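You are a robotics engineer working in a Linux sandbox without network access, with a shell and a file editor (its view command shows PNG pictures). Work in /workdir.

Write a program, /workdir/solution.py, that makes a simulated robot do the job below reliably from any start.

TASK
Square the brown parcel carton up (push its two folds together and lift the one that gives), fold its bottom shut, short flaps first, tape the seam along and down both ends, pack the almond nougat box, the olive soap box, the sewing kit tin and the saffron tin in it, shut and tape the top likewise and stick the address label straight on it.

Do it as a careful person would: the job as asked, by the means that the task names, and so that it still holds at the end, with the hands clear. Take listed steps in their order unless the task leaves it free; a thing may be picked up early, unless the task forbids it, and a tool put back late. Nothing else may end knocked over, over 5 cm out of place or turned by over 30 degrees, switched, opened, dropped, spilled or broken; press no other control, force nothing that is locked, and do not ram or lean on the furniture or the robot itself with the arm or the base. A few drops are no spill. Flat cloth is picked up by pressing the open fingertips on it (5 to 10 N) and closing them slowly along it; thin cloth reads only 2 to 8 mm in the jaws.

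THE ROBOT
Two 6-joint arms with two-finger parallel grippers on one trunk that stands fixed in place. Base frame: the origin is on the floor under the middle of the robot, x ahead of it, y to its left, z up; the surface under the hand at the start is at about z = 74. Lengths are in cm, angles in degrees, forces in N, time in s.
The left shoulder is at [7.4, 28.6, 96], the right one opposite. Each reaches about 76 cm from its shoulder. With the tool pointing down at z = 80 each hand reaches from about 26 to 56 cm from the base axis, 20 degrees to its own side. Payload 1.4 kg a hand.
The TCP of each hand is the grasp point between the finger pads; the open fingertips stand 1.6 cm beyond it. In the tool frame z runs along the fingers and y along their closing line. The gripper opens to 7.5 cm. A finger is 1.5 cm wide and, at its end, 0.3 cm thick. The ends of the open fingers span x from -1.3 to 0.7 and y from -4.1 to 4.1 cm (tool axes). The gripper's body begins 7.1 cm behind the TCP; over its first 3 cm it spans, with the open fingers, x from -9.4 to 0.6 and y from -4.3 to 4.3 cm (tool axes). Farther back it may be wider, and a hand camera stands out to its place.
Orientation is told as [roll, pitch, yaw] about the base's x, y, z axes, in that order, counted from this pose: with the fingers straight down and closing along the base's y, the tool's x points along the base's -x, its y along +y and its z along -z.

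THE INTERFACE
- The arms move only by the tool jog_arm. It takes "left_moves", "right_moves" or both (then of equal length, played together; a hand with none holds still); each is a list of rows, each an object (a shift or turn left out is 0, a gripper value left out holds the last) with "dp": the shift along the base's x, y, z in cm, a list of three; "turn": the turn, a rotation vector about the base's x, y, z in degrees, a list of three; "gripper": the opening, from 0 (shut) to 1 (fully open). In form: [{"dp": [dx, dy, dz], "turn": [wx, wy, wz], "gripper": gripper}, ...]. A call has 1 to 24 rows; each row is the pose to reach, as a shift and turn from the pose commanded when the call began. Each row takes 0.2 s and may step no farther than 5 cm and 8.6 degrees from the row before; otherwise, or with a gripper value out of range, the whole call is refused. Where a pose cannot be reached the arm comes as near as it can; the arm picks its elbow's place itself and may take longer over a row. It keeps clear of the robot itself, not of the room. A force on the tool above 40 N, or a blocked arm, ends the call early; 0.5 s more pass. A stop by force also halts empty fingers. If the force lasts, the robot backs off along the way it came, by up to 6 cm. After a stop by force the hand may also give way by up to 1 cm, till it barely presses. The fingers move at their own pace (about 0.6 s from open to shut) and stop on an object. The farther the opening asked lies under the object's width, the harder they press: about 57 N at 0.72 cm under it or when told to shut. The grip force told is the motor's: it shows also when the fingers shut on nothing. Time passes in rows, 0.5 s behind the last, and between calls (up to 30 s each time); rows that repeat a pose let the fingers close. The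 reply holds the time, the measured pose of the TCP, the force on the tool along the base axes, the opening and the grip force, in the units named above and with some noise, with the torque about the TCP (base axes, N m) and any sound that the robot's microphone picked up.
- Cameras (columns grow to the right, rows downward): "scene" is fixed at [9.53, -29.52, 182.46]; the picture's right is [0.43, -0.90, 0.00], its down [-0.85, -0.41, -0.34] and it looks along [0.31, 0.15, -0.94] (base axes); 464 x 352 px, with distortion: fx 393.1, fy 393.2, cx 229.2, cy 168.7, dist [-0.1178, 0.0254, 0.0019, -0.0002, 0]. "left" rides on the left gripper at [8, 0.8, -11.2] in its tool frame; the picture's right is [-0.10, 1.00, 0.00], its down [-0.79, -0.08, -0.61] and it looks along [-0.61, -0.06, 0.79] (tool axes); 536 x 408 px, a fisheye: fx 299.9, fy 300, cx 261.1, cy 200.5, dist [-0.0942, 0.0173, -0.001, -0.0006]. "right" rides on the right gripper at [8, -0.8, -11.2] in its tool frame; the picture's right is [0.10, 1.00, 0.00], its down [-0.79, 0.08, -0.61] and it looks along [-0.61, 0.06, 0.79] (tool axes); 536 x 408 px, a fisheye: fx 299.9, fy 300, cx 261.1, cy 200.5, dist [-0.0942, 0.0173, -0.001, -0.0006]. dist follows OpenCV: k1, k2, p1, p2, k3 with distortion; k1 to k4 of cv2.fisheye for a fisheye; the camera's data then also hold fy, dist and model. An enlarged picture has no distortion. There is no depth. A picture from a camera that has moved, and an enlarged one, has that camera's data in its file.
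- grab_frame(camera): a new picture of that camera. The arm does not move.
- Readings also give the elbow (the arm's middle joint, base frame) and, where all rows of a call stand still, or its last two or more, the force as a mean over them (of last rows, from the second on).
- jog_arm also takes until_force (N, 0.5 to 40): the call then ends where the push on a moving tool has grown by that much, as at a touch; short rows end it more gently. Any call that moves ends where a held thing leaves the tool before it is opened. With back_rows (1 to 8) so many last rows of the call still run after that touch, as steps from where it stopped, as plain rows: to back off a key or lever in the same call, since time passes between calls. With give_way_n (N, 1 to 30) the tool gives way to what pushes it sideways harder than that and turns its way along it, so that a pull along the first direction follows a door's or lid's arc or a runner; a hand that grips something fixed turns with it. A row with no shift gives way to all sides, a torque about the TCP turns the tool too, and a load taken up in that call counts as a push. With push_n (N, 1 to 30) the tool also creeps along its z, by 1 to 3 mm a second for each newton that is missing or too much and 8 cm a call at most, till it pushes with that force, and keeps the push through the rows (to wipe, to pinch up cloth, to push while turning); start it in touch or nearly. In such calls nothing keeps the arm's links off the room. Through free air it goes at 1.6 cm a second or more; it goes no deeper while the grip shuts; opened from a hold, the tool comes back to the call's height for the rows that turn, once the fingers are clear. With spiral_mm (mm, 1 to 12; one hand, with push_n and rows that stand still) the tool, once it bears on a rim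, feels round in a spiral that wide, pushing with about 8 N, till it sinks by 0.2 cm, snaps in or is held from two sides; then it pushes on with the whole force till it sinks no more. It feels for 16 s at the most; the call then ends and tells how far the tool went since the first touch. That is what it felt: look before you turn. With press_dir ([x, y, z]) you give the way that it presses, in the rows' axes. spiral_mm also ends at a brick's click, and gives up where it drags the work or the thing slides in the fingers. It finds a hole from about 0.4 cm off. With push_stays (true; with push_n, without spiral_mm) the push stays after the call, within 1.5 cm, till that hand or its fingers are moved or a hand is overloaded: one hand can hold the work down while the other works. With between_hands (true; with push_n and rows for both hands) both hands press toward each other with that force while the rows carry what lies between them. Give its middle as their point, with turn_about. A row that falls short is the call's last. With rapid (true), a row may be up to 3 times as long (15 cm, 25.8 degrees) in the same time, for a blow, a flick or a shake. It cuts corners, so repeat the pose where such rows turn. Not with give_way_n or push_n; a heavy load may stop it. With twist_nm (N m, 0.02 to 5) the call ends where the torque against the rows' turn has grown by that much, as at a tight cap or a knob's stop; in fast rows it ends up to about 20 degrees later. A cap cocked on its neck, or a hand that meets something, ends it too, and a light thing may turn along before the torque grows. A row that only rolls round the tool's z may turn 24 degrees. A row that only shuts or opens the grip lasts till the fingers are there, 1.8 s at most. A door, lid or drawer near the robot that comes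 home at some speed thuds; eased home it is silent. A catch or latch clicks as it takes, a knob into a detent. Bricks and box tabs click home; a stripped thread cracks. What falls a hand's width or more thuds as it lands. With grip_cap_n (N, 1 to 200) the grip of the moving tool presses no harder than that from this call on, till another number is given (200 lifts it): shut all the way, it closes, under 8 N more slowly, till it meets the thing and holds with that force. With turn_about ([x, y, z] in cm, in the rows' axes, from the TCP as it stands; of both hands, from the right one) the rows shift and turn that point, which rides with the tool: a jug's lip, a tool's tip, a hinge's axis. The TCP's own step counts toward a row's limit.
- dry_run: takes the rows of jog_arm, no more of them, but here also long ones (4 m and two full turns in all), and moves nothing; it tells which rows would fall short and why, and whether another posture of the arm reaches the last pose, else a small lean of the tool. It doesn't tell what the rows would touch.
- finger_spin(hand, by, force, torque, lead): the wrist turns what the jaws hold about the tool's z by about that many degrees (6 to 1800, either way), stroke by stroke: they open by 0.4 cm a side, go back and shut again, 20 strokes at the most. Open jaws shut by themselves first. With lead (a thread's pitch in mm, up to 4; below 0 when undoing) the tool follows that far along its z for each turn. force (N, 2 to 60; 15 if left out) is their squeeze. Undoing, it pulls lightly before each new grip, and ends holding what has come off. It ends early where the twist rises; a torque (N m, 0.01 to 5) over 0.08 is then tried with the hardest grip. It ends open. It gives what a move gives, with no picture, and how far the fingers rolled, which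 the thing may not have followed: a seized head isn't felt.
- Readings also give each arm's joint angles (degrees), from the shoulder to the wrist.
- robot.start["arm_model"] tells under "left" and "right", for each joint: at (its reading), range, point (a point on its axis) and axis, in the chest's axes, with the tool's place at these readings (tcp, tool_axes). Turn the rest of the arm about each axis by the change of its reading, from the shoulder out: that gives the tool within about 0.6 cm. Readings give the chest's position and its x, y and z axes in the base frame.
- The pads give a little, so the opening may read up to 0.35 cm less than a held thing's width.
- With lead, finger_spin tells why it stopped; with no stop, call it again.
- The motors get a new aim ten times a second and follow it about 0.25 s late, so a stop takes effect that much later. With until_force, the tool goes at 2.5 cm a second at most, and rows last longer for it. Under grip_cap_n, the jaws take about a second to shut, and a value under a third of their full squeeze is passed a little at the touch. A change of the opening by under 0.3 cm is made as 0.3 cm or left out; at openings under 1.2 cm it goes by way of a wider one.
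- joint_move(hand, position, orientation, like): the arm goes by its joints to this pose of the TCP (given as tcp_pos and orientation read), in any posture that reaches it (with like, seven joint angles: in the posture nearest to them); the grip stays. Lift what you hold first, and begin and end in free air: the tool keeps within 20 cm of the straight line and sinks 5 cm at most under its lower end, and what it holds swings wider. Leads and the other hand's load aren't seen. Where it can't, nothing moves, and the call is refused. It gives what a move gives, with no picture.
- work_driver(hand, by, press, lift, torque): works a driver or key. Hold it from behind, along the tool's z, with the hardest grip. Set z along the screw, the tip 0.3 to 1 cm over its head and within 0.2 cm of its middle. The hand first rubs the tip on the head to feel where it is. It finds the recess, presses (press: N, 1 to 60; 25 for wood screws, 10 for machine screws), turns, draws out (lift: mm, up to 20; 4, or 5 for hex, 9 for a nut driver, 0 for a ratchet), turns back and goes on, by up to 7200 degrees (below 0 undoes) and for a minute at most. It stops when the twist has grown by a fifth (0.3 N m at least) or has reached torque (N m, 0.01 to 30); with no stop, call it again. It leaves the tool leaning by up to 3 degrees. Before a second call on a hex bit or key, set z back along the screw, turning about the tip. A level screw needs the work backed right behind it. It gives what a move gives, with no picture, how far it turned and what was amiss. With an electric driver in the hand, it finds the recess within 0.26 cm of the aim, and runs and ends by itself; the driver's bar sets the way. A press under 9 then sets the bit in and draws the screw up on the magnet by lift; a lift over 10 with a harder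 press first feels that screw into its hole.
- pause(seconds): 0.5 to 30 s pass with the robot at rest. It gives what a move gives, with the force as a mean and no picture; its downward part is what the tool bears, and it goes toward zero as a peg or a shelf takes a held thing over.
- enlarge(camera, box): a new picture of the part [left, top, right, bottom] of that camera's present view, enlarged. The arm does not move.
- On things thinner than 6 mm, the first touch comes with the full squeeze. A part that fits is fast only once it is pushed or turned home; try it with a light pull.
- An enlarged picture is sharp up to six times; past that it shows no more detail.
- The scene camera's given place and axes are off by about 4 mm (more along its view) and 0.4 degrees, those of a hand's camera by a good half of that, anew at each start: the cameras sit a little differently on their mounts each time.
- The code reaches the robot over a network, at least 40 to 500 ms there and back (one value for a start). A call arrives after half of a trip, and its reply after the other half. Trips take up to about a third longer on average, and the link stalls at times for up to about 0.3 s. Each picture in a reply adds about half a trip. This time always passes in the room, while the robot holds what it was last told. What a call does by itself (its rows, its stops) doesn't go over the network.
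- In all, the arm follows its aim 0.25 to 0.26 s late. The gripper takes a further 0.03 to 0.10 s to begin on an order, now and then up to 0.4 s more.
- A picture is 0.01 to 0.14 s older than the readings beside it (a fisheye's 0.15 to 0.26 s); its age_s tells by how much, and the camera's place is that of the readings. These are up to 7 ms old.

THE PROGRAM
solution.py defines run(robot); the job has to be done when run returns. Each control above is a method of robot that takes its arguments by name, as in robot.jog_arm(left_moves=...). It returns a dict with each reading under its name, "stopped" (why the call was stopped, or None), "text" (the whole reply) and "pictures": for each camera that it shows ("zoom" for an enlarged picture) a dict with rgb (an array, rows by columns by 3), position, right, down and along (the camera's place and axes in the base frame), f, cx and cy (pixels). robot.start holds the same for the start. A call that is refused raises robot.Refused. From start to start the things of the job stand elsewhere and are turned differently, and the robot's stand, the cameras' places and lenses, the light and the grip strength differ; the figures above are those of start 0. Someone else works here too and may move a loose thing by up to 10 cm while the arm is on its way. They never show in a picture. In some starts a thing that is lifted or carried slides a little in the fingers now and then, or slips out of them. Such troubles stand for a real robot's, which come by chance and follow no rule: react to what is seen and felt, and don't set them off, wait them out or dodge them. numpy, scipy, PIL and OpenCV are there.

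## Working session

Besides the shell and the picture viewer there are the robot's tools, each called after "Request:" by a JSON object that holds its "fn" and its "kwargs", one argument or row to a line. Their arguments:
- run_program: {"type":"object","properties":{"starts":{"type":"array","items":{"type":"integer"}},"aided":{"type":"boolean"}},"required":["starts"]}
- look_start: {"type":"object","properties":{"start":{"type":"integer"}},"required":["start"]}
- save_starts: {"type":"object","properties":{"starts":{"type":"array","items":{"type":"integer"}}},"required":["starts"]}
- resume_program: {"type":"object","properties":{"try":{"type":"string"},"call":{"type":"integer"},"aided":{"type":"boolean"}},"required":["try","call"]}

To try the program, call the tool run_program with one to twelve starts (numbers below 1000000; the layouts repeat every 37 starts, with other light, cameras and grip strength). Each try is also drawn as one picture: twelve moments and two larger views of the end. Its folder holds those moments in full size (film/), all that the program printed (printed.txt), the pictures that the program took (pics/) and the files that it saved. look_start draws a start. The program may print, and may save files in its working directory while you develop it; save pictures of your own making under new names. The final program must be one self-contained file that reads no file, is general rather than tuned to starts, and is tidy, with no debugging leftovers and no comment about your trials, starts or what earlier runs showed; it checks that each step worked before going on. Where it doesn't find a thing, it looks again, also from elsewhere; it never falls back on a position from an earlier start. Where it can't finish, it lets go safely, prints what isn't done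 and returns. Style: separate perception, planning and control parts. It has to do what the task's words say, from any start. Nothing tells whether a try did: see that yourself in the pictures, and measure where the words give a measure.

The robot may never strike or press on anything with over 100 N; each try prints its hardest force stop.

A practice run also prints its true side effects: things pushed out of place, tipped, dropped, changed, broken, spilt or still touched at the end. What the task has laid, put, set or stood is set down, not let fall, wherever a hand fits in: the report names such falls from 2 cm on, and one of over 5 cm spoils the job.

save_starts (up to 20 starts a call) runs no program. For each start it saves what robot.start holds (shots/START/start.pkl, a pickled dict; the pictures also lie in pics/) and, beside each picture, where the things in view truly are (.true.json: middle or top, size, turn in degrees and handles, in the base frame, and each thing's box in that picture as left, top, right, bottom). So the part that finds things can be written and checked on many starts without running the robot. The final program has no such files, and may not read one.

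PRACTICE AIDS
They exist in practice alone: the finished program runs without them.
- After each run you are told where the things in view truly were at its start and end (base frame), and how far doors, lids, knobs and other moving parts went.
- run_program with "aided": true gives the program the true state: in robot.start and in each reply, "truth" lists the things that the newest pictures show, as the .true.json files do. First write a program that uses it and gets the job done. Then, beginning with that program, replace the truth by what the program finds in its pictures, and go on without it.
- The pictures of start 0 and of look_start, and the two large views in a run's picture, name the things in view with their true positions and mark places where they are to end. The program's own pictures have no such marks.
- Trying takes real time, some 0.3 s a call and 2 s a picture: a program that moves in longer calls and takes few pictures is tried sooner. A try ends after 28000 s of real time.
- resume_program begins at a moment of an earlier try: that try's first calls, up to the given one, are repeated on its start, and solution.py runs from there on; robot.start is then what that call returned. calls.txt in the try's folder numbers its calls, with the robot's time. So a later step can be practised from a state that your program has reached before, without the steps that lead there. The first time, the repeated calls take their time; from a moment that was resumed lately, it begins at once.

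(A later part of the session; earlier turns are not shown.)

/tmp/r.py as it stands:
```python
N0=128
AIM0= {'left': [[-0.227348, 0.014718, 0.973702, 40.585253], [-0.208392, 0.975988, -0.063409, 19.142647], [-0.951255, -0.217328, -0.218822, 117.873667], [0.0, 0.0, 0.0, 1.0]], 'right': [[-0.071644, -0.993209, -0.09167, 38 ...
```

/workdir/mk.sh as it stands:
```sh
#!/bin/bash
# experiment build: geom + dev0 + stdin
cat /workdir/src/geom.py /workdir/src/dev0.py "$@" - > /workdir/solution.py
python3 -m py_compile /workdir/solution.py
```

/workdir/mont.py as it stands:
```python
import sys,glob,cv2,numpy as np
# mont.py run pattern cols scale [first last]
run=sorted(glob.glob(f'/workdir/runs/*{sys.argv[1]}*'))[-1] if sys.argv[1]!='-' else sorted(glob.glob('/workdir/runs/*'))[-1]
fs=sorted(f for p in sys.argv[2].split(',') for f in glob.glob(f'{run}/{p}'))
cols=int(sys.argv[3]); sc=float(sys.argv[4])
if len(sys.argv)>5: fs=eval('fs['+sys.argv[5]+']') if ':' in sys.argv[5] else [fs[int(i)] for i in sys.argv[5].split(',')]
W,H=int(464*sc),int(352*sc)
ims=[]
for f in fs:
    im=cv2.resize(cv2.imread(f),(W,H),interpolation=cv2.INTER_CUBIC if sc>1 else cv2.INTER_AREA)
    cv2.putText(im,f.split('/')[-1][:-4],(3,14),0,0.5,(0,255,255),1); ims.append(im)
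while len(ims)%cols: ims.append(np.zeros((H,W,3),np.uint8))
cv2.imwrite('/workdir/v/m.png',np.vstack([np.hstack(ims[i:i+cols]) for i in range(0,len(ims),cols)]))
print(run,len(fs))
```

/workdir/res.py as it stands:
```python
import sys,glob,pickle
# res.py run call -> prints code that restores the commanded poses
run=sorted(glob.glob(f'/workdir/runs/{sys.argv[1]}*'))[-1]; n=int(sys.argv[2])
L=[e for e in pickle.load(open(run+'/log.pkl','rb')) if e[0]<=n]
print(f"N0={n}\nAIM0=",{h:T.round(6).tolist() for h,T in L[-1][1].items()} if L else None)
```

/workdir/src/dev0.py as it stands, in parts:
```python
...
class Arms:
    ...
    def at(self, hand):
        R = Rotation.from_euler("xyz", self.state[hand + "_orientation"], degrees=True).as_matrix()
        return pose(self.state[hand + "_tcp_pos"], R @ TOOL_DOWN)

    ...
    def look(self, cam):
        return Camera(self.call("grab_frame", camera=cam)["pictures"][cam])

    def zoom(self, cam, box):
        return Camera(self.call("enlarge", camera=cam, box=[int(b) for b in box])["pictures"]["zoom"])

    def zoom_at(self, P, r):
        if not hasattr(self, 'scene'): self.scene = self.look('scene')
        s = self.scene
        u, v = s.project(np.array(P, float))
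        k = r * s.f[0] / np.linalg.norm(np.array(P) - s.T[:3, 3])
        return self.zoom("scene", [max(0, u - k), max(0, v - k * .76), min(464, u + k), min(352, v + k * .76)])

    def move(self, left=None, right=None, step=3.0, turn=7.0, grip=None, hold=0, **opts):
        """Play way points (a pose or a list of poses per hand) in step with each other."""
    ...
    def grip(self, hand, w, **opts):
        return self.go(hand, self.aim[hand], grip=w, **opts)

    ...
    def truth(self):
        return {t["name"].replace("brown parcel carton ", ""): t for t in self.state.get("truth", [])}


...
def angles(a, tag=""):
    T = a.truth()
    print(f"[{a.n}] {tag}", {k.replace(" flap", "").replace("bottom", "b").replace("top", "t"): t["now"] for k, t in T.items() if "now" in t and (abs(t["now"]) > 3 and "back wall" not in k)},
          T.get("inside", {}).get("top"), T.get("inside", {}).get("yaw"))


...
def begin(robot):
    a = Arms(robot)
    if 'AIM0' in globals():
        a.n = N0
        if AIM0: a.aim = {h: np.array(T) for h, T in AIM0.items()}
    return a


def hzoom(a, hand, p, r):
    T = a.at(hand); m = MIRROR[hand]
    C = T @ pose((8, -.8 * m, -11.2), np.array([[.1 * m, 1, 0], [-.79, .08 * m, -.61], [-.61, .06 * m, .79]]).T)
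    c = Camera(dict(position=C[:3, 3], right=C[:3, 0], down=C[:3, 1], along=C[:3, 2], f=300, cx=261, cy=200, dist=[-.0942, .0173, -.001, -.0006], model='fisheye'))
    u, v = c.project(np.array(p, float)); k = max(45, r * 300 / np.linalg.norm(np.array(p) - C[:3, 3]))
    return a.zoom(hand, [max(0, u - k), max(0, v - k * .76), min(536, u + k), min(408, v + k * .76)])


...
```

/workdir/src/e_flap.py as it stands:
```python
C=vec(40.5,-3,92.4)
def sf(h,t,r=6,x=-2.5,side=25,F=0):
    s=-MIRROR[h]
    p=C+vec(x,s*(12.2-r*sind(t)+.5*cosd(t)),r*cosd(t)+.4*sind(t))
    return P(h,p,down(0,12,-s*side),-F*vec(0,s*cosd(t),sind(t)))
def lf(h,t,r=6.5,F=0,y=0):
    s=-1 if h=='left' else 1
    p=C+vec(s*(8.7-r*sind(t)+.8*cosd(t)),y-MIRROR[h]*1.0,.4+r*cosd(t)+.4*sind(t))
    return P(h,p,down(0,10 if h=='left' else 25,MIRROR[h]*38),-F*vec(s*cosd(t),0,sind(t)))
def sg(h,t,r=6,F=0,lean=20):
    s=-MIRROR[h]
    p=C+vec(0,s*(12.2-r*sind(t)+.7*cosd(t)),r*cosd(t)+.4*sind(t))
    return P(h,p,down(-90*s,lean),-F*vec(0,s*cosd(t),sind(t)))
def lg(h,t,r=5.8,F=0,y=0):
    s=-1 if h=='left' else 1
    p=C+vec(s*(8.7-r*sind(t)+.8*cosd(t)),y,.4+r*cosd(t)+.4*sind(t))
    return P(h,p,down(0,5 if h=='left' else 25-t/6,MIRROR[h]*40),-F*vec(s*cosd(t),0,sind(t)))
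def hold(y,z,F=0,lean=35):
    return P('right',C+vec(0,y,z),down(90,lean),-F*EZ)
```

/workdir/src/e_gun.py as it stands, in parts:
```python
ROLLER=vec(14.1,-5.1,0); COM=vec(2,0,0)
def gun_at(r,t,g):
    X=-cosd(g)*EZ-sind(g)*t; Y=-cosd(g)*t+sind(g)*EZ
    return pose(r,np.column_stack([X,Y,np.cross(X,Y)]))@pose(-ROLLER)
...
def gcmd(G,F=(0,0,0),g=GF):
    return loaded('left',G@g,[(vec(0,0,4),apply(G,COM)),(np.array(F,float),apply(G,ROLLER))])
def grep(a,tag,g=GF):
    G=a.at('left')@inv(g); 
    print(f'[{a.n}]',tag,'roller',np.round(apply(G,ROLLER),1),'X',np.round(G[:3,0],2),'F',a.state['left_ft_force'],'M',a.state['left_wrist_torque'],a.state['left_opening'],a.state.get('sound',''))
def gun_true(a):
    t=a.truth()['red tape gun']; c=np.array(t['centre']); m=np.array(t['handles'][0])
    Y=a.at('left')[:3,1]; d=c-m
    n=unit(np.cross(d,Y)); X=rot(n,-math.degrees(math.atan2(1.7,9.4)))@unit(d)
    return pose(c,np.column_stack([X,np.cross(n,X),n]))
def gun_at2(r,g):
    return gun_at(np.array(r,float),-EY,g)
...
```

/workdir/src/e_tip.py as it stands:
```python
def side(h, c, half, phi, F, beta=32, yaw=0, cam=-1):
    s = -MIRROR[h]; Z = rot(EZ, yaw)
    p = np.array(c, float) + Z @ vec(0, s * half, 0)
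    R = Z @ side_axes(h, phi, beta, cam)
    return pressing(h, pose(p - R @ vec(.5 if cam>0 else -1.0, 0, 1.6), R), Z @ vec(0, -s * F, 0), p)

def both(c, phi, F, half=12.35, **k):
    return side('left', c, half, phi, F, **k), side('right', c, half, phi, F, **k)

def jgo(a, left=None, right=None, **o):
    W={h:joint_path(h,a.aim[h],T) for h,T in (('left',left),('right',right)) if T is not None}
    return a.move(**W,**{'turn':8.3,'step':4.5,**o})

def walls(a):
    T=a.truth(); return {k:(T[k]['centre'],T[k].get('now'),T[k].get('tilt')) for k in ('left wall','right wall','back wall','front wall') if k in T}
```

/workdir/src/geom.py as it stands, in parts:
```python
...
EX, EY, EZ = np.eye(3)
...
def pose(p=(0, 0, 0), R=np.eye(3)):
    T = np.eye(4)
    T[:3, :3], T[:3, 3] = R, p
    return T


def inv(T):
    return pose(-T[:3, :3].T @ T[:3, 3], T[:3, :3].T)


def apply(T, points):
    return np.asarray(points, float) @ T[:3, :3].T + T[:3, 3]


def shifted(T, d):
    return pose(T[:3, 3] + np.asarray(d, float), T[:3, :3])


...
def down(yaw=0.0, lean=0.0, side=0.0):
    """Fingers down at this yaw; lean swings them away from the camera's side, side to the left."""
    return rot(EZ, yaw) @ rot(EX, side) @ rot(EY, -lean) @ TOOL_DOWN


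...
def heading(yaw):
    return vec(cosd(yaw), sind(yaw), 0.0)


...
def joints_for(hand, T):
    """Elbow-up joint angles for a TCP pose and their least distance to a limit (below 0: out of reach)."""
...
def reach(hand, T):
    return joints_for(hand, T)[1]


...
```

View /workdir/v/004_start7.png

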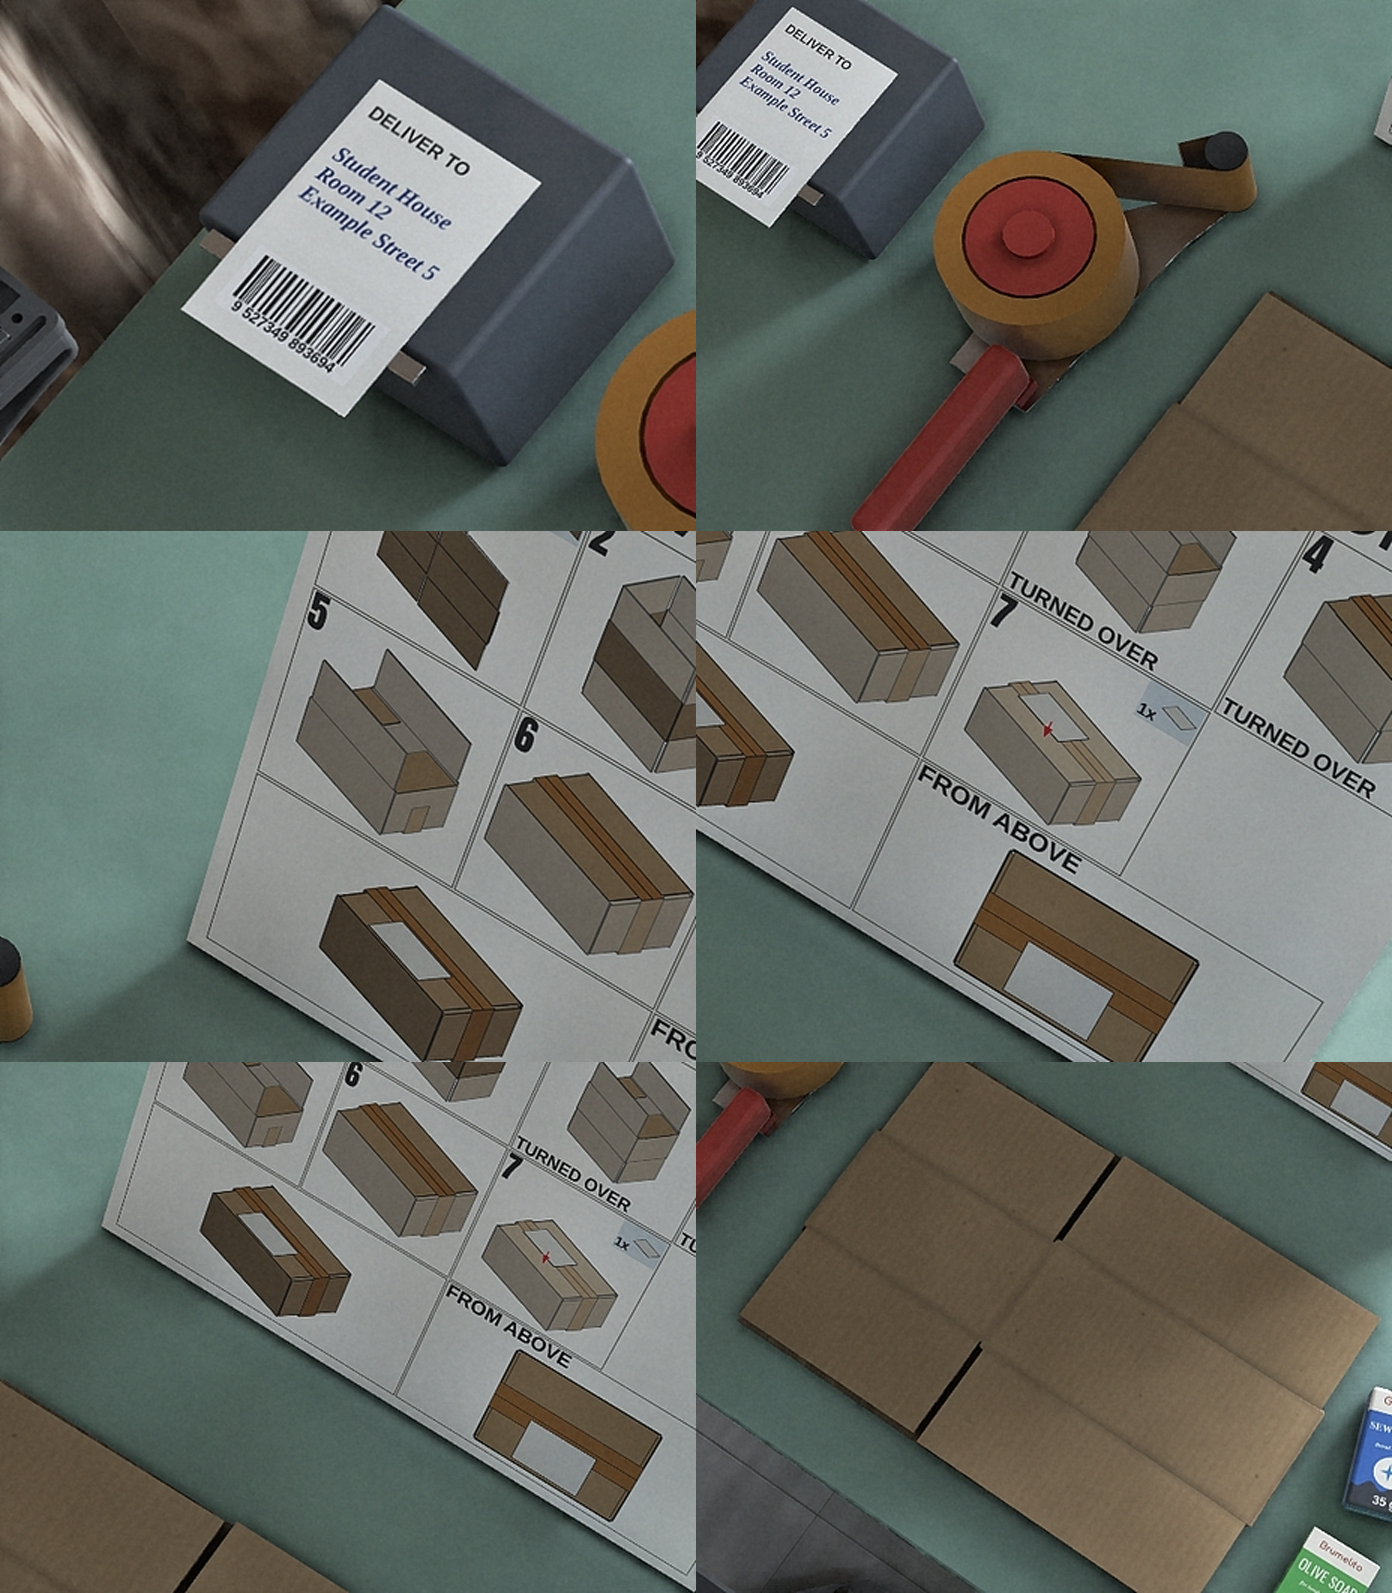

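```bash
cd /workdir; python3 - <<'E'
import cv2,numpy as np,glob
fs=sorted(glob.glob('runs/058_start7/pics/*zoom.png'))+sorted(glob.glob('runs/059_start7/pics/*zoom.png'))
print(fs)
ims=[cv2.resize(cv2.imread(f),(560,424),interpolation=cv2.INTER_CUBIC) for f in fs]
while len(ims)%3: ims.append(ims[0]*0)
cv2.imwrite('v/m.png',np.vstack([np.hstack(ims[i:i+3]) for i in range(0,len(ims),3)]))
E
```

```text
['runs/058_start7/pics/170_zoom.png', 'runs/058_start7/pics/177_zoom.png', 'runs/059_start7/pics/179_zoom.png', 'runs/059_start7/pics/180_zoom.png', 'runs/059_start7/pics/182_zoom.png', 'runs/059_start7/pics/184_zoom.png', 'runs/059_start7/pics/186_zoom.png', 'runs/059_start7/pics/187_zoom.png']
```

View /workdir/v/m.png

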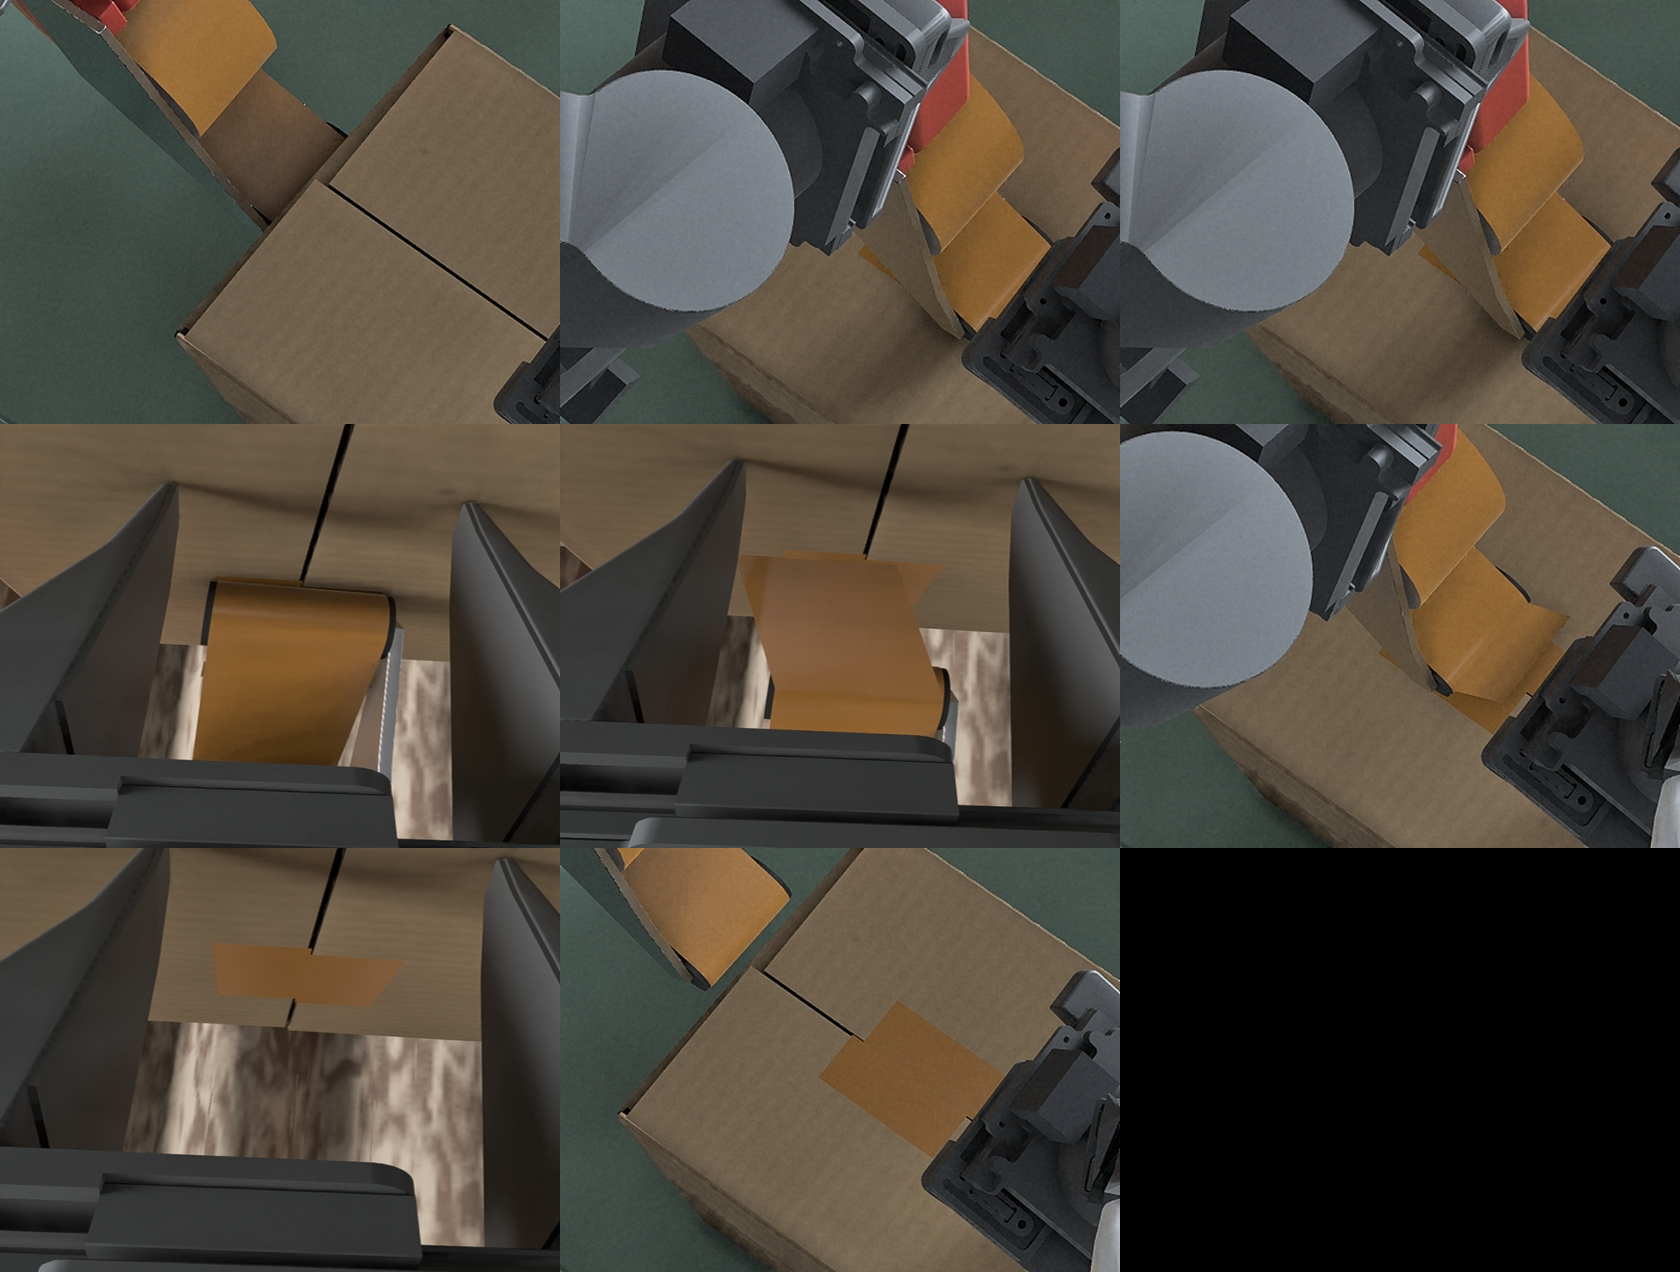

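```bash
cd /workdir; cat > /tmp/s1.py <<'E'
exec(open('/workdir/src/geom.py').read()); exec(open('/workdir/src/e_gun.py').read())
np.set_printoptions(suppress=True,linewidth=200)
def path(c,hd,top,g1=-45,g2=45):
    t=heading(hd); c=np.r_[c,top]
    W=[(c-13.65*t-4.5*EZ,g1),(c-13.65*t,g1),(c-12.4*t+1.25*EZ,g1+10),(c+1.25*EZ,0),(c+12.4*t+1.25*EZ,g2-10),(c+13.65*t,g2),(c+13.65*t-4.5*EZ,g2)]
    return [gun_at(r,t,g) for r,g in W]
res=[]
for name,mk in (('plain',lambda l:pose((-4.5,-1.7,0),down(0,l))),):
  for lam in (0,20,35,50):
    g=mk(lam)
    for top in (92.9,84.8):
      best=[]
      for hd in range(-180,180,10):
        for X in range(28,52,4):
          for Y in range(-24,21,4):
            m=min(reach('left',G@g) for G in path((X,Y),hd,top))
            best.append((round(m,1),hd,X,Y))
      best.sort(reverse=True); print(name,lam,top,best[:6])
E
python3 /tmp/s1.py
```

```text
plain 0 92.9 [(np.float64(-62.0), 140, 48, 20), (np.float64(-62.0), 140, 44, 20), (np.float64(-62.0), 130, 48, 20), (np.float64(-62.0), 130, 48, 16), (np.float64(-62.0), 130, 48, 12), (np.float64(-62.0), 130, 48, 8)]
plain 0 84.8 [(np.float64(-54.0), 10, 28, 20), (np.float64(-60.1), 0, 28, 16), (np.float64(-61.7), 0, 28, 20), (np.float64(-62.0), 140, 48, 20), (np.float64(-62.0), 140, 44, 20), (np.float64(-62.0), 130, 48, 20)]
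plain 20 92.9 [(np.float64(-23.2), 30, 28, 20), (np.float64(-27.1), 90, 32, 8), (np.float64(-27.5), 80, 28, 4), (-27.7, 100, 40, 12), (np.float64(-28.0), 90, 36, 8), (np.float64(-28.9), 110, 40, 20)]
plain 20 84.8 [(np.float64(-7.0), 30, 28, 20), (np.float64(-22.4), 20, 28, 20), (np.float64(-25.6), 100, 36, 12), (np.float64(-26.2), 10, 28, 16), (np.float64(-26.6), 80, 32, 0), (-26.7, 110, 36, 16)]
plain 35 92.9 [(np.float64(-25.3), 80, 28, 20), (np.float64(-28.1), 90, 28, 20), (np.float64(-28.1), 40, 28, 20), (np.float64(-29.6), 80, 28, 16), (np.float64(-29.8), 30, 28, 16), (np.float64(-32.6), 40, 32, 20)]
plain 35 84.8 [(np.float64(-15.2), 90, 28, 20), (np.float64(-22.3), 30, 28, 20), (np.float64(-25.3), 80, 28, 20), (np.float64(-26.3), 20, 28, 16), (np.float64(-26.5), 40, 28, 20), (np.float64(-26.6), 30, 28, 16)]
plain 50 92.9 [(np.float64(-31.2), 70, 28, 16), (np.float64(-33.9), 80, 28, 20), (np.float64(-35.3), 80, 32, 20), (np.float64(-37.5), 80, 36, 16), (np.float64(-38.4), 60, 28, 12), (np.float64(-39.3), 70, 32, 12)]
plain 50 84.8 [(np.float64(-24.3), 80, 28, 20), (np.float64(-26.3), 70, 28, 12), (np.float64(-27.2), 40, 28, 20), (np.float64(-28.3), 80, 32, 16), (np.float64(-29.7), 30, 28, 16), (np.float64(-30.6), 80, 28, 16)]
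```

```bash
cd /workdir; python3 res.py 057 125 > /tmp/r.py; ./mk.sh /tmp/r.py src/e_tip.py src/e_flap.py src/e_gun.py <<'E'
def run(robot):
    a=begin(robot); g=g57
    def st(tag):
        a.look('scene'); 
        try: G=gun_true(a); print('  true roller',np.round(apply(G,ROLLER),1),np.round(G[:3,0],2),'grip',np.round((inv(G)@a.at('left'))[:3,3],1))
        except KeyError: pass
        grep(a,tag,g)
    G0=gun_at2((42,22,75.25),0)
    a.move(left=gcmd(shifted(G0,(0,0,2)),g=g),hold=1); st('above')
    a.move(left=shifted(G0@g,(0,0,-.3)),hold=2,step=1); st('on')
    a.grip('left',0,hold=3,grip_cap_n=3); st('loose')
    T=a.aim['left']
    a.move(left=shifted(T,(0,0,-4)),step=1,hold=2); st('4')
    a.move(left=shifted(T,(0,0,-8)),step=1,hold=2); st('8'); a.look('left')
    a.grip('left',0,hold=3,grip_cap_n=200); st('clamped')
    a.move(left=shifted(a.aim['left'],(0,0,10)),hold=2); st('up'); a.look('left')
    G=gun_true(a); print('g=',np.round(inv(G)@a.at('left'),4).tolist())
E
```

```text
(no output)
```

Request:
{"fn": "resume_program", "kwargs": {
  "try": "057_start7",
  "call": 125,
  "aided": true
}}

```text
start 7: the program ran to its end; ended at 344 s after 16 calls; force stops 0; side effects: parcel back bottom is still touched; parcel front bottom is still touched; parcel gun is still touched; picture: runs/062_start7/film.png
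truly, at the start (base frame, cm): brown parcel carton middle [46.0, 4.5, 74.2], turned -90.0 degrees; almond nougat box middle [60.4, -43.7, 75.3], turned -1.0 degrees; brown parcel carton inside top [41.5, 4.5, 82.8], turned -90.0 degrees; olive soap box middle [39.0, -31.2, 75.7], turned -88.0 degrees; sewing kit tin middle [51.2, -30.5, 75.2], turned -71.0 degrees; saffron tin middle [36.4, -46.7, 75.2], turned -98.0 degrees; address label middle [50.5, 42.5, 81.5], turned -90.0 degrees; drawer front panel middle [38.3, -70.0, 77.6], turned -90.0 degrees; softener insert middle [42.5, -53.6, 75.9], turned -87.0 degrees; label feeder middle [53.1, 42.5, 77.7], turned -90.0 degrees; liquid detergent gate middle [55.0, -54.0, 76.8], turned -85.0 degrees; red tape gun middle [49.4, 26.5, 76.9], turned 0.0 degrees; soap drawer body middle [54.6, -70.0, 76.4], turned -90.0 degrees; bleach insert middle [41.5, -85.9, 75.9], turned -94.0 degrees; brown parcel carton left bottom flap middle [37.0, 8.0, 74.9], turned to 0.0 degrees (shut 90.0, open 0.0); brown parcel carton left wall middle [46.0, 8.0, 74.9], turned to 2.0 degrees (shut 90.0, open 0.0)
truly, at the end (base frame, cm): brown parcel carton middle [31.8, -2.8, 87.6], turned -92.0 degrees; almond nougat box middle [60.4, -43.7, 75.3], turned -1.0 degrees; brown parcel carton inside top [40.4, -3.1, 92.1], turned -92.0 degrees; olive soap box middle [39.0, -31.2, 75.7], turned -88.0 degrees; sewing kit tin middle [51.2, -30.5, 75.2], turned -71.0 degrees; saffron tin middle [36.4, -46.7, 75.2], turned -98.0 degrees; address label middle [50.5, 42.5, 81.5], turned -90.0 degrees; brown parcel carton right bottom flap middle [40.3, -11.3, 91.6], turned to 99.6 degrees (shut 90.0, open 0.0); brown parcel carton right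 wall middle [40.0, -15.6, 87.6], turned to 88.0 degrees (shut 90.0, open 0.0); brown parcel carton back bottom flap middle [44.8, -3.8, 92.7], turned to 90.5 degrees (shut 90.0, open 0.0); brown parcel carton front bottom flap middle [36.1, -3.0, 92.7], turned to 90.5 degrees (shut 90.0, open 0.0); red tape gun middle [39.3, 26.9, 89.2], turned -170.0 degrees; brown parcel carton back wall middle [49.1, -4.0, 87.6], turned to 92.0 degrees (shut 90.0, open 0.0); brown parcel carton left bottom flap middle [40.5, 4.5, 91.7], turned to 98.8 degrees (shut 90.0, open 0.0); brown parcel carton right top flap middle [40.0, -15.6, 78.7], turned to -0.1 degrees (shut 90.0, open 0.0); brown parcel carton front top flap middle [31.8, -2.8, 78.3], turned to 0.5 degrees (shut 90.0, open 0.0)
truly, parts that move: brown parcel carton left bottom flap turns from 90 (shut) to 0 (open) degrees: 0 at the start, 0 to 98.8 on the way, 98.8 at the end; brown parcel carton left wall turns from 90 (shut) to 0 (open) degrees: 2 at the start, 2 to 88 on the way, 88 at the end; brown parcel carton right bottom flap turns from 90 (shut) to 0 (open) degrees: 99.6 at the start, 99.6 to 99.6 on the way, 99.6 at the end; brown parcel carton right wall turns from 90 (shut) to 0 (open) degrees: 88 at the start, 88 to 88 on the way, 88 at the end; brown parcel carton back bottom flap turns from 90 (shut) to 0 (open) degrees: 90.5 at the start, 90.5 to 90.5 on the way, 90.5 at the end; brown parcel carton front bottom flap turns from 90 (shut) to 0 (open) degrees: 90.5 at the start, 90.5 to 90.5 on the way, 90.5 at the end; brown parcel carton back wall turns from 90 (shut) to 0 (open) degrees: 92 at the start, 92 to 92 on the way, 92 at the end; brown parcel carton right top flap turns from 90 (shut)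 to 0 (open) degrees: -0.1 at the start, -0.1 to -0.1 on the way, -0.1 at the end
  true roller [41.9 21.8 77.2] [-0.   -0.01 -1.  ] grip [-12.5  -1.7  -0.7]
[127] above roller [41.9 22.1 76.9] X [ 0.  0. -1.] F [1.1, -2.1, -3.0] M [-0.03, 0.0, 0.05] 2.19 
  true roller [41.5 21.3 75.2] [-0.02 -0.02 -1.  ] grip [-12.4  -1.7  -0.8]
[129] on roller [41.5 21.6 74.8] X [-0.02 -0.01 -1.  ] F [-1.2, -0.9, 0.7] M [-0.13, 0.17, -0.02] 2.19 
  true roller [41.5 21.2 75.3] [-0.02 -0.03 -1.  ] grip [-12.4  -1.8  -0.8]
[131] loose roller [41.5 21.6 74.8] X [-0.02 -0.01 -1.  ] F [-0.6, 0.0, 0.4] M [-0.11, 0.14, 0.02] 2.2 
  true roller [43.2 18.9 75.2] [-0.   -0.12 -0.99] grip [-12.1  -1.9  -0.8]
[133] 4 roller [45.9 20.7 74.4] X [ 0.1  -0.04 -0.99] F [0.2, 0.4, 5.0] M [-0.28, 0.03, -0.07] 2.39 
  true roller [44.1 12.5 75.2] [ 0.01 -0.37 -0.93] grip [-11.7  -1.9  -0.9]
[135] 8 roller [47.6 19.6 71.9] X [ 0.15 -0.08 -0.99] F [-0.5, 0.5, 2.5] M [-0.65, -0.27, 0.03] 3.53 
  true roller [45.6 14.8 75.2] [ 0.06 -0.24 -0.97] grip [-11.4  -1.8  -1. ]
[138] clamped roller [48.7 16.8 73.7] X [ 0.18 -0.14 -0.97] F [0.1, -1.0, 4.7] M [-1.04, 0.03, 0.01] 2.39 
  true roller [37.  21.5 75.4] [-0.16 -0.02 -0.99] grip [-11.5  -1.9  -0.8]
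[140] up roller [38.3 21.6 74.1] X [-0.1  -0.01 -1.  ] F [-0.2, 0.6, -4.9] M [-0.18, -0.12, 0.01] 2.19 
g= [[0.9579, 0.0867, 0.2736, -11.5469], [-0.0834, 0.9962, -0.0238, -1.8877], [-0.2746, -0.0, 0.9615, -0.8365], [0.0, 0.0, 0.0, 1.0]]
```

```bash
cd /workdir; python3 res.py 058 128 > /tmp/r.py; ./mk.sh /tmp/r.py src/e_tip.py src/e_flap.py src/e_gun.py <<'E'
def run(robot):
    a=begin(robot); g=g57
    def st(tag):
        a.look('scene'); 
        try: G=gun_true(a); print('  true roller',np.round(apply(G,ROLLER),1),np.round(G[:3,0],2),a.truth()['inside']['top'])
        except KeyError: pass
        grep(a,tag,g)
    cmd=lambda r,ga,F=(0,0,0): gcmd(gun_at2(r,ga),F,g)
    for ga,F in ((-50,4),(-70,5),(-70,8)):
        a.move(left=cmd((40.3,14,87),ga),hold=0)
        a.move(left=cmd((40.3,10.25,87),ga,(0,-F,0)),step=1,hold=3); st('wall')
        a.move(left=cmd((40.3,10.25,89.5),ga,(0,-F,0)),step=.7,hold=1); st('up')
        a.move(left=cmd((40.3,13.5,90),ga),step=1,hold=1); a.zoom_at((40,11,89),9)
E
```

```text
(no output)
```

Request:
{"fn": "resume_program", "kwargs": {
  "try": "058_start7",
  "call": 128,
  "aided": true
}}

```text
start 7: the program ran to its end; ended at 357 s after 22 calls; force stops 0; side effects: parcel back bottom is still touched; parcel front bottom is still touched; parcel gun is still touched; picture: runs/063_start7/film.png
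truly, at the start (base frame, cm): brown parcel carton middle [46.0, 4.5, 74.2], turned -90.0 degrees; almond nougat box middle [60.4, -43.7, 75.3], turned -1.0 degrees; brown parcel carton inside top [41.5, 4.5, 82.8], turned -90.0 degrees; olive soap box middle [39.0, -31.2, 75.7], turned -88.0 degrees; sewing kit tin middle [51.2, -30.5, 75.2], turned -71.0 degrees; saffron tin middle [36.4, -46.7, 75.2], turned -98.0 degrees; address label middle [50.5, 42.5, 81.5], turned -90.0 degrees; drawer front panel middle [38.3, -70.0, 77.6], turned -90.0 degrees; softener insert middle [42.5, -53.6, 75.9], turned -87.0 degrees; label feeder middle [53.1, 42.5, 77.7], turned -90.0 degrees; liquid detergent gate middle [55.0, -54.0, 76.8], turned -85.0 degrees; red tape gun middle [49.4, 26.5, 76.9], turned 0.0 degrees; soap drawer body middle [54.6, -70.0, 76.4], turned -90.0 degrees; bleach insert middle [41.5, -85.9, 75.9], turned -94.0 degrees; brown parcel carton left bottom flap middle [37.0, 8.0, 74.9], turned to 0.0 degrees (shut 90.0, open 0.0); brown parcel carton left wall middle [46.0, 8.0, 74.9], turned to 2.0 degrees (shut 90.0, open 0.0)
truly, at the end (base frame, cm): brown parcel carton middle [31.7, -2.9, 87.6], turned -92.0 degrees; almond nougat box middle [60.4, -43.7, 75.3], turned -1.0 degrees; brown parcel carton inside top [40.4, -3.1, 92.1], turned -92.0 degrees; olive soap box middle [39.0, -31.2, 75.7], turned -88.0 degrees; sewing kit tin middle [51.2, -30.5, 75.2], turned -71.0 degrees; saffron tin middle [36.4, -46.7, 75.2], turned -98.0 degrees; address label middle [50.5, 42.5, 81.5], turned -90.0 degrees; brown parcel carton right bottom flap middle [40.3, -11.4, 91.6], turned to 99.6 degrees (shut 90.0, open 0.0); brown parcel carton right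 wall middle [40.0, -15.6, 87.6], turned to 87.9 degrees (shut 90.0, open 0.0); brown parcel carton back bottom flap middle [44.8, -3.9, 92.7], turned to 90.5 degrees (shut 90.0, open 0.0); brown parcel carton front bottom flap middle [36.1, -3.0, 92.7], turned to 90.5 degrees (shut 90.0, open 0.0); brown parcel carton back wall middle [49.1, -4.0, 87.6], turned to 92.1 degrees (shut 90.0, open 0.0); red tape gun middle [40.8, 29.1, 90.0], turned -89.0 degrees; brown parcel carton left bottom flap middle [40.5, 4.5, 91.7], turned to 98.8 degrees (shut 90.0, open 0.0); brown parcel carton right top flap middle [40.0, -15.6, 78.7], turned to -0.1 degrees (shut 90.0, open 0.0); brown parcel carton front top flap middle [31.8, -2.9, 78.3], turned to 0.5 degrees (shut 90.0, open 0.0)
truly, parts that move: brown parcel carton left bottom flap turns from 90 (shut) to 0 (open) degrees: 0 at the start, 0 to 98.8 on the way, 98.8 at the end; brown parcel carton left wall turns from 90 (shut) to 0 (open) degrees: 2 at the start, 2 to 2 on the way, 2 at the end; brown parcel carton right bottom flap turns from 90 (shut) to 0 (open) degrees: 99.6 at the start, 99.6 to 99.6 on the way, 99.6 at the end; brown parcel carton right wall turns from 90 (shut) to 0 (open) degrees: 88 at the start, 87.9 to 88 on the way, 87.9 at the end; brown parcel carton back bottom flap turns from 90 (shut) to 0 (open) degrees: 90.5 at the start, 90.5 to 90.5 on the way, 90.5 at the end; brown parcel carton front bottom flap turns from 90 (shut) to 0 (open) degrees: 90.5 at the start, 90.5 to 90.5 on the way, 90.5 at the end; brown parcel carton back wall turns from 90 (shut) to 0 (open) degrees: 92 at the start, 92 to 92.1 on the way, 92.1 at the end; brown parcel carton right top flap turns from 90 (shut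) to 0 (open) degrees: -0.1 at the start, -0.1 to -0.1 on the way, -0.1 at the end
  true roller [40.3 10.3 88.4] [-0.01 -0.8  -0.59] [40.4, -3.1, 92.1]
[131] wall roller [39.5  9.5 87.9] X [-0.02 -0.79 -0.62] F [0.8, 4.5, -3.8] M [0.74, 0.03, -0.1] 2.19 
  true roller [40.2 10.3 90.3] [-0.01 -0.8  -0.59] [40.4, -3.1, 92.1]
[133] up roller [39.6  9.6 89.7] X [-0.02 -0.78 -0.62] F [1.1, 3.1, -4.9] M [0.89, -0.05, 0.03] 2.19 
  true roller [39.7 10.3 88.2] [-0.02 -0.96 -0.29] [40.4, -3.1, 92.1]
[139] wall roller [38.6  9.2 87.7] X [-0.04 -0.95 -0.32] F [-0.6, 4.7, -5.0] M [0.63, -0.03, -0.11] 2.19 
  true roller [39.9 10.3 90.3] [-0.02 -0.96 -0.28] [40.4, -3.1, 92.1]
[141] up roller [38.9  9.2 89.9] X [-0.04 -0.95 -0.31] F [-0.8, 3.5, -5.5] M [0.74, -0.08, -0.03] 2.19 
  true roller [39.3 10.3 88.7] [-0.03 -0.96 -0.26] [40.4, -3.1, 92.1]
[146] wall roller [38.   9.1 88.1] X [-0.06 -0.95 -0.3 ] F [-0.4, 7.1, -2.3] M [0.69, 0.03, -0.26] 2.19 
  true roller [40.  10.3 90.9] [-0.01 -0.96 -0.26] [40.4, -3.1, 92.1]
[148] up roller [38.7  9.1 90.2] X [-0.04 -0.95 -0.31] F [-0.4, 6.8, -6.4] M [0.88, -0.04, -0.03] 2.19
```

```bash
cd /workdir; python3 mont.py - 'pics/*zoom.png' 3 1
```

```text
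/workdir/runs/063_start7 3
```

View /workdir/v/m.png

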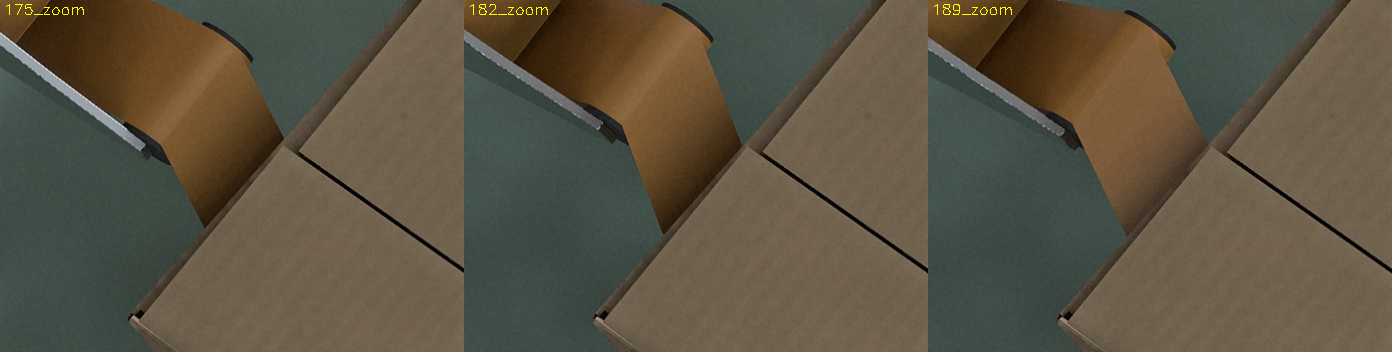

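```bash
cd /workdir; cat > /tmp/s2.py <<'E'
exec(open('/workdir/src/geom.py').read()); exec(open('/workdir/src/e_gun.py').read())
np.set_printoptions(suppress=True,linewidth=200)
for r,ga in (((40.5,9,95.5),-40),((40.5,0,95.5),-20),((40.5,-5,95),-20),((40.5,-15,95),-20),((40.5,-15,94.2),0),((40.5,-18,92),0),((40.5,-18,88),0),((40.5,-18,88),20),((40.5,-18,88),30),((40.5,-17,88),45)):
    q,m=joints_for('left',gun_at2(r,ga)@g57); print(r,ga,np.round(q),round(m,1))
E
python3 /tmp/s2.py; head -40 runs/063_start7/calls.txt | cut -c1-150 | tail -5; tail -24 runs/063_start7/calls.txt | cut -c1-120
```

```text
(40.5, 9, 95.5) -40 [-16. -31. 126.  11.  60.  40.] 49.4
(40.5, 0, 95.5) -20 [ 34. -19. 100.  28. 114.  35.] 59.8
(40.5, -5, 95) -20 [ 43. -12.  96.  27. 122.  39.] 55.5
(40.5, -15, 95) -20 [ 55.   5.  79.  31. 134.  45.] 44.2
(40.5, -15, 94.2) 0 [ 64.  44.  14.  70. 146.  38.] -14.2
(40.5, -18, 92) 0 [ 66.  47.  14.  68. 148.  40.] -17.7
(40.5, -18, 88) 0 [ 66.  50.  14.  64. 148.  40.] -1.9
(40.5, -18, 88) 20 [ 71.  58.  14.  73. 156.  37.] -69.2
(40.5, -18, 88) 30 [ 73.  62.  14.  78. 160.  36.] -100.2
(40.5, -17, 88) 45 [ 74.  68.  14.  87. 165.  37.] -137.0
36 70.4 s jog_arm
37 73.9 s jog_arm
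38 73.9 s grab_frame
39 75.5 s jog_arm
40 75.6 s grab_frame
127 332.2 s jog_arm
128 332.3 s grab_frame
129 334.5 s jog_arm
130 336.9 s jog_arm
131 336.9 s grab_frame
132 338.5 s jog_arm
133 338.6 s grab_frame
134 340.6 s jog_arm
135 340.6 s grab_frame
136 340.7 s enlarge
137 342.5 s jog_arm
138 344.9 s jog_arm
139 345.0 s grab_frame
140 346.6 s jog_arm
141 346.7 s grab_frame
142 348.7 s jog_arm
143 348.7 s enlarge
144 349.7 s jog_arm
145 352.5 s jog_arm
146 352.6 s grab_frame
147 354.2 s jog_arm
148 354.3 s grab_frame
149 356.5 s jog_arm
150 356.5 s enlarge
```

```bash
cd /workdir; python3 res.py 063 136 > /tmp/r.py; ./mk.sh /tmp/r.py src/e_tip.py src/e_flap.py src/e_gun.py <<'E'
def run(robot):
    a=begin(robot); g=g57
    def st(tag):
        a.look('scene'); 
        try: G=gun_true(a); print('  true roller',np.round(apply(G,ROLLER),1),np.round(G[:3,0],2),a.truth()['inside']['top'])
        except KeyError: pass
        grep(a,tag,g); angles(a)
    cmd=lambda r,ga,F=(0,0,0): gcmd(gun_at2(r,ga),F,g)
    a.move(left=[cmd((40.3,12,93),-45),cmd((40.3,10,96),-40)],step=1.5,hold=2); st('over'); a.zoom_at((40,9,92),10)
    a.move(left=[cmd((40.3,0,95.3),-30)],step=1.5,hold=2); st('air'); a.zoom_at((40,5,93),12); hzoom(a,'right',(40.5,0,94),8)
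    a.move(left=[cmd((40.3,-1,94.15),-25,(0,0,-5))],step=1,hold=2); st('down'); a.zoom_at((40,5,93),12)
    a.move(right=[hold(-10,3),hold(-24,8)],hold=2); st('right off'); a.zoom_at((40,0,93),16)
E
```

```text
(no output)
```

Request:
{"fn": "resume_program", "kwargs": {
  "try": "063_start7",
  "call": 136,
  "aided": true
}}

```text
start 7: the program ran to its end; ended at 352 s after 14 calls; force stops 0; side effects: parcel gun is still touched; picture: runs/064_start7/film.png
truly, at the start (base frame, cm): brown parcel carton middle [46.0, 4.5, 74.2], turned -90.0 degrees; almond nougat box middle [60.4, -43.7, 75.3], turned -1.0 degrees; brown parcel carton inside top [41.5, 4.5, 82.8], turned -90.0 degrees; olive soap box middle [39.0, -31.2, 75.7], turned -88.0 degrees; sewing kit tin middle [51.2, -30.5, 75.2], turned -71.0 degrees; saffron tin middle [36.4, -46.7, 75.2], turned -98.0 degrees; address label middle [50.5, 42.5, 81.5], turned -90.0 degrees; drawer front panel middle [38.3, -70.0, 77.6], turned -90.0 degrees; softener insert middle [42.5, -53.6, 75.9], turned -87.0 degrees; label feeder middle [53.1, 42.5, 77.7], turned -90.0 degrees; liquid detergent gate middle [55.0, -54.0, 76.8], turned -85.0 degrees; red tape gun middle [49.4, 26.5, 76.9], turned 0.0 degrees; soap drawer body middle [54.6, -70.0, 76.4], turned -90.0 degrees; bleach insert middle [41.5, -85.9, 75.9], turned -94.0 degrees; brown parcel carton left bottom flap middle [37.0, 8.0, 74.9], turned to 0.0 degrees (shut 90.0, open 0.0); brown parcel carton left wall middle [46.0, 8.0, 74.9], turned to 2.0 degrees (shut 90.0, open 0.0)
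truly, at the end (base frame, cm): brown parcel carton middle [31.7, -2.9, 87.6], turned -92.0 degrees; almond nougat box middle [60.4, -43.7, 75.3], turned -1.0 degrees; brown parcel carton inside top [40.4, -3.2, 92.1], turned -92.0 degrees; olive soap box middle [39.0, -31.2, 75.7], turned -88.0 degrees; sewing kit tin middle [51.2, -30.5, 75.2], turned -71.0 degrees; saffron tin middle [36.4, -46.7, 75.2], turned -98.0 degrees; address label middle [50.5, 42.5, 81.5], turned -90.0 degrees; red tape gun middle [40.2, 10.8, 104.8], turned -91.0 degrees; brown parcel carton right wall middle [39.9, -15.7, 87.6], turned to 87.7 degrees (shut 90.0, open 0.0); brown parcel carton right bottom flap middle [40.2, -11.5, 91.6], turned to 99.6 degrees (shut 90.0, open 0.0); brown parcel carton back bottom flap middle [44.7, -4.1, 92.7], turned to 90.3 degrees (shut 90.0, open 0.0); brown parcel carton right top flap middle [39.8, -15.7, 78.7], turned to -0.1 degrees (shut 90.0, open 0.0); brown parcel carton left bottom flap middle [40.5, 4.4, 91.7], turned to 98.8 degrees (shut 90.0, open 0.0); brown parcel carton front bottom flap middle [36.0, -3.1, 92.7], turned to 90.5 degrees (shut 90.0, open 0.0); brown parcel carton back wall middle [49.0, -4.2, 87.6], turned to 92.3 degrees (shut 90.0, open 0.0); brown parcel carton left wall middle [40.9, 8.6, 87.6], turned to 87.7 degrees (shut 90.0, open 0.0)
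truly, parts that move: brown parcel carton left bottom flap turns from 90 (shut) to 0 (open) degrees: 0 at the start, 0 to 98.8 on the way, 98.8 at the end; brown parcel carton left wall turns from 90 (shut) to 0 (open) degrees: 2 at the start, 2 to 87.7 on the way, 87.7 at the end; brown parcel carton right bottom flap turns from 90 (shut) to 0 (open) degrees: 99.6 at the start, 99.6 to 99.6 on the way, 99.6 at the end; brown parcel carton right wall turns from 90 (shut) to 0 (open) degrees: 88 at the start, 87.7 to 88 on the way, 87.7 at the end; brown parcel carton back bottom flap turns from 90 (shut) to 0 (open) degrees: 90.5 at the start, 90.3 to 90.5 on the way, 90.3 at the end; brown parcel carton front bottom flap turns from 90 (shut) to 0 (open) degrees: 90.5 at the start, 90.5 to 90.5 on the way, 90.5 at the end; brown parcel carton back wall turns from 90 (shut) to 0 (open) degrees: 92 at the start, 92 to 92.3 on the way, 92.3 at the end; brown parcel carton right top flap turns from 90 (shut) to 0 (open) degrees: -0.1 at the start, -0.1 to -0.1 on the way, -0.1 at the end
  true roller [40.4 10.5 96.1] [ 0.   -0.67 -0.74] [40.4, -3.1, 92.1]
[138] over roller [40.3  9.9 95.8] X [-0.   -0.65 -0.76] F [-0.2, 0.1, -5.3] M [0.33, 0.0, 0.01] 2.19 
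[138]  {'right b': 99.6, 'right wall': 88.0, 'back b': 90.5, 'front b': 90.5, 'left b': 98.8} [40.4, -3.1, 92.1] -92.0
  true roller [40.2  1.2 94.9] [ 0.   -0.5  -0.87] [40.4, -3.1, 92.1]
[142] air roller [40.2 -0.  95.4] X [ 0.01 -0.5  -0.86] F [-0.2, 1.2, -5.3] M [0.16, -0.02, -0.04] 2.19 
[142]  {'right b': 99.6, 'right wall': 88.0, 'back b': 90.5, 'front b': 90.5, 'left b': 98.8} [40.4, -3.1, 92.1] -92.0
  true roller [40.2  0.4 94. ] [ 0.   -0.41 -0.91] [40.4, -3.1, 92.1]
[146] down roller [40.  -0.8 94.1] X [-0.   -0.42 -0.91] F [-0.4, 2.2, -0.5] M [-0.49, 0.04, -0.07] 2.19 
[146]  {'right b': 99.6, 'right wall': 88.0, 'back b': 90.5, 'front b': 90.5, 'left b': 98.8} [40.4, -3.1, 92.1] -92.0
  !! out of reach right -2.2 [ -7.  19.  76.  90.  55. -98.]
  !! SHORT call 148 10 2.4
  true roller [40.1  0.4 94. ] [-0.01 -0.41 -0.91] [40.4, -3.2, 92.1]
[149] right off roller [40.  -0.8 94.1] X [-0.   -0.42 -0.91] F [-1.3, 2.7, -0.1] M [-0.52, 0.13, -0.07] 2.19 
[149]  {'right wall': 87.7, 'right b': 99.6, 'back b': 90.3, 'left b': 98.8, 'front b': 90.5, 'left wall': 87.7} [40.4, -3.2, 92.1] -92.0
```

```bash
cd /workdir; python3 mont.py - 'pics/*zoom.png' 3 1
```

```text
/workdir/runs/064_start7 6
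```

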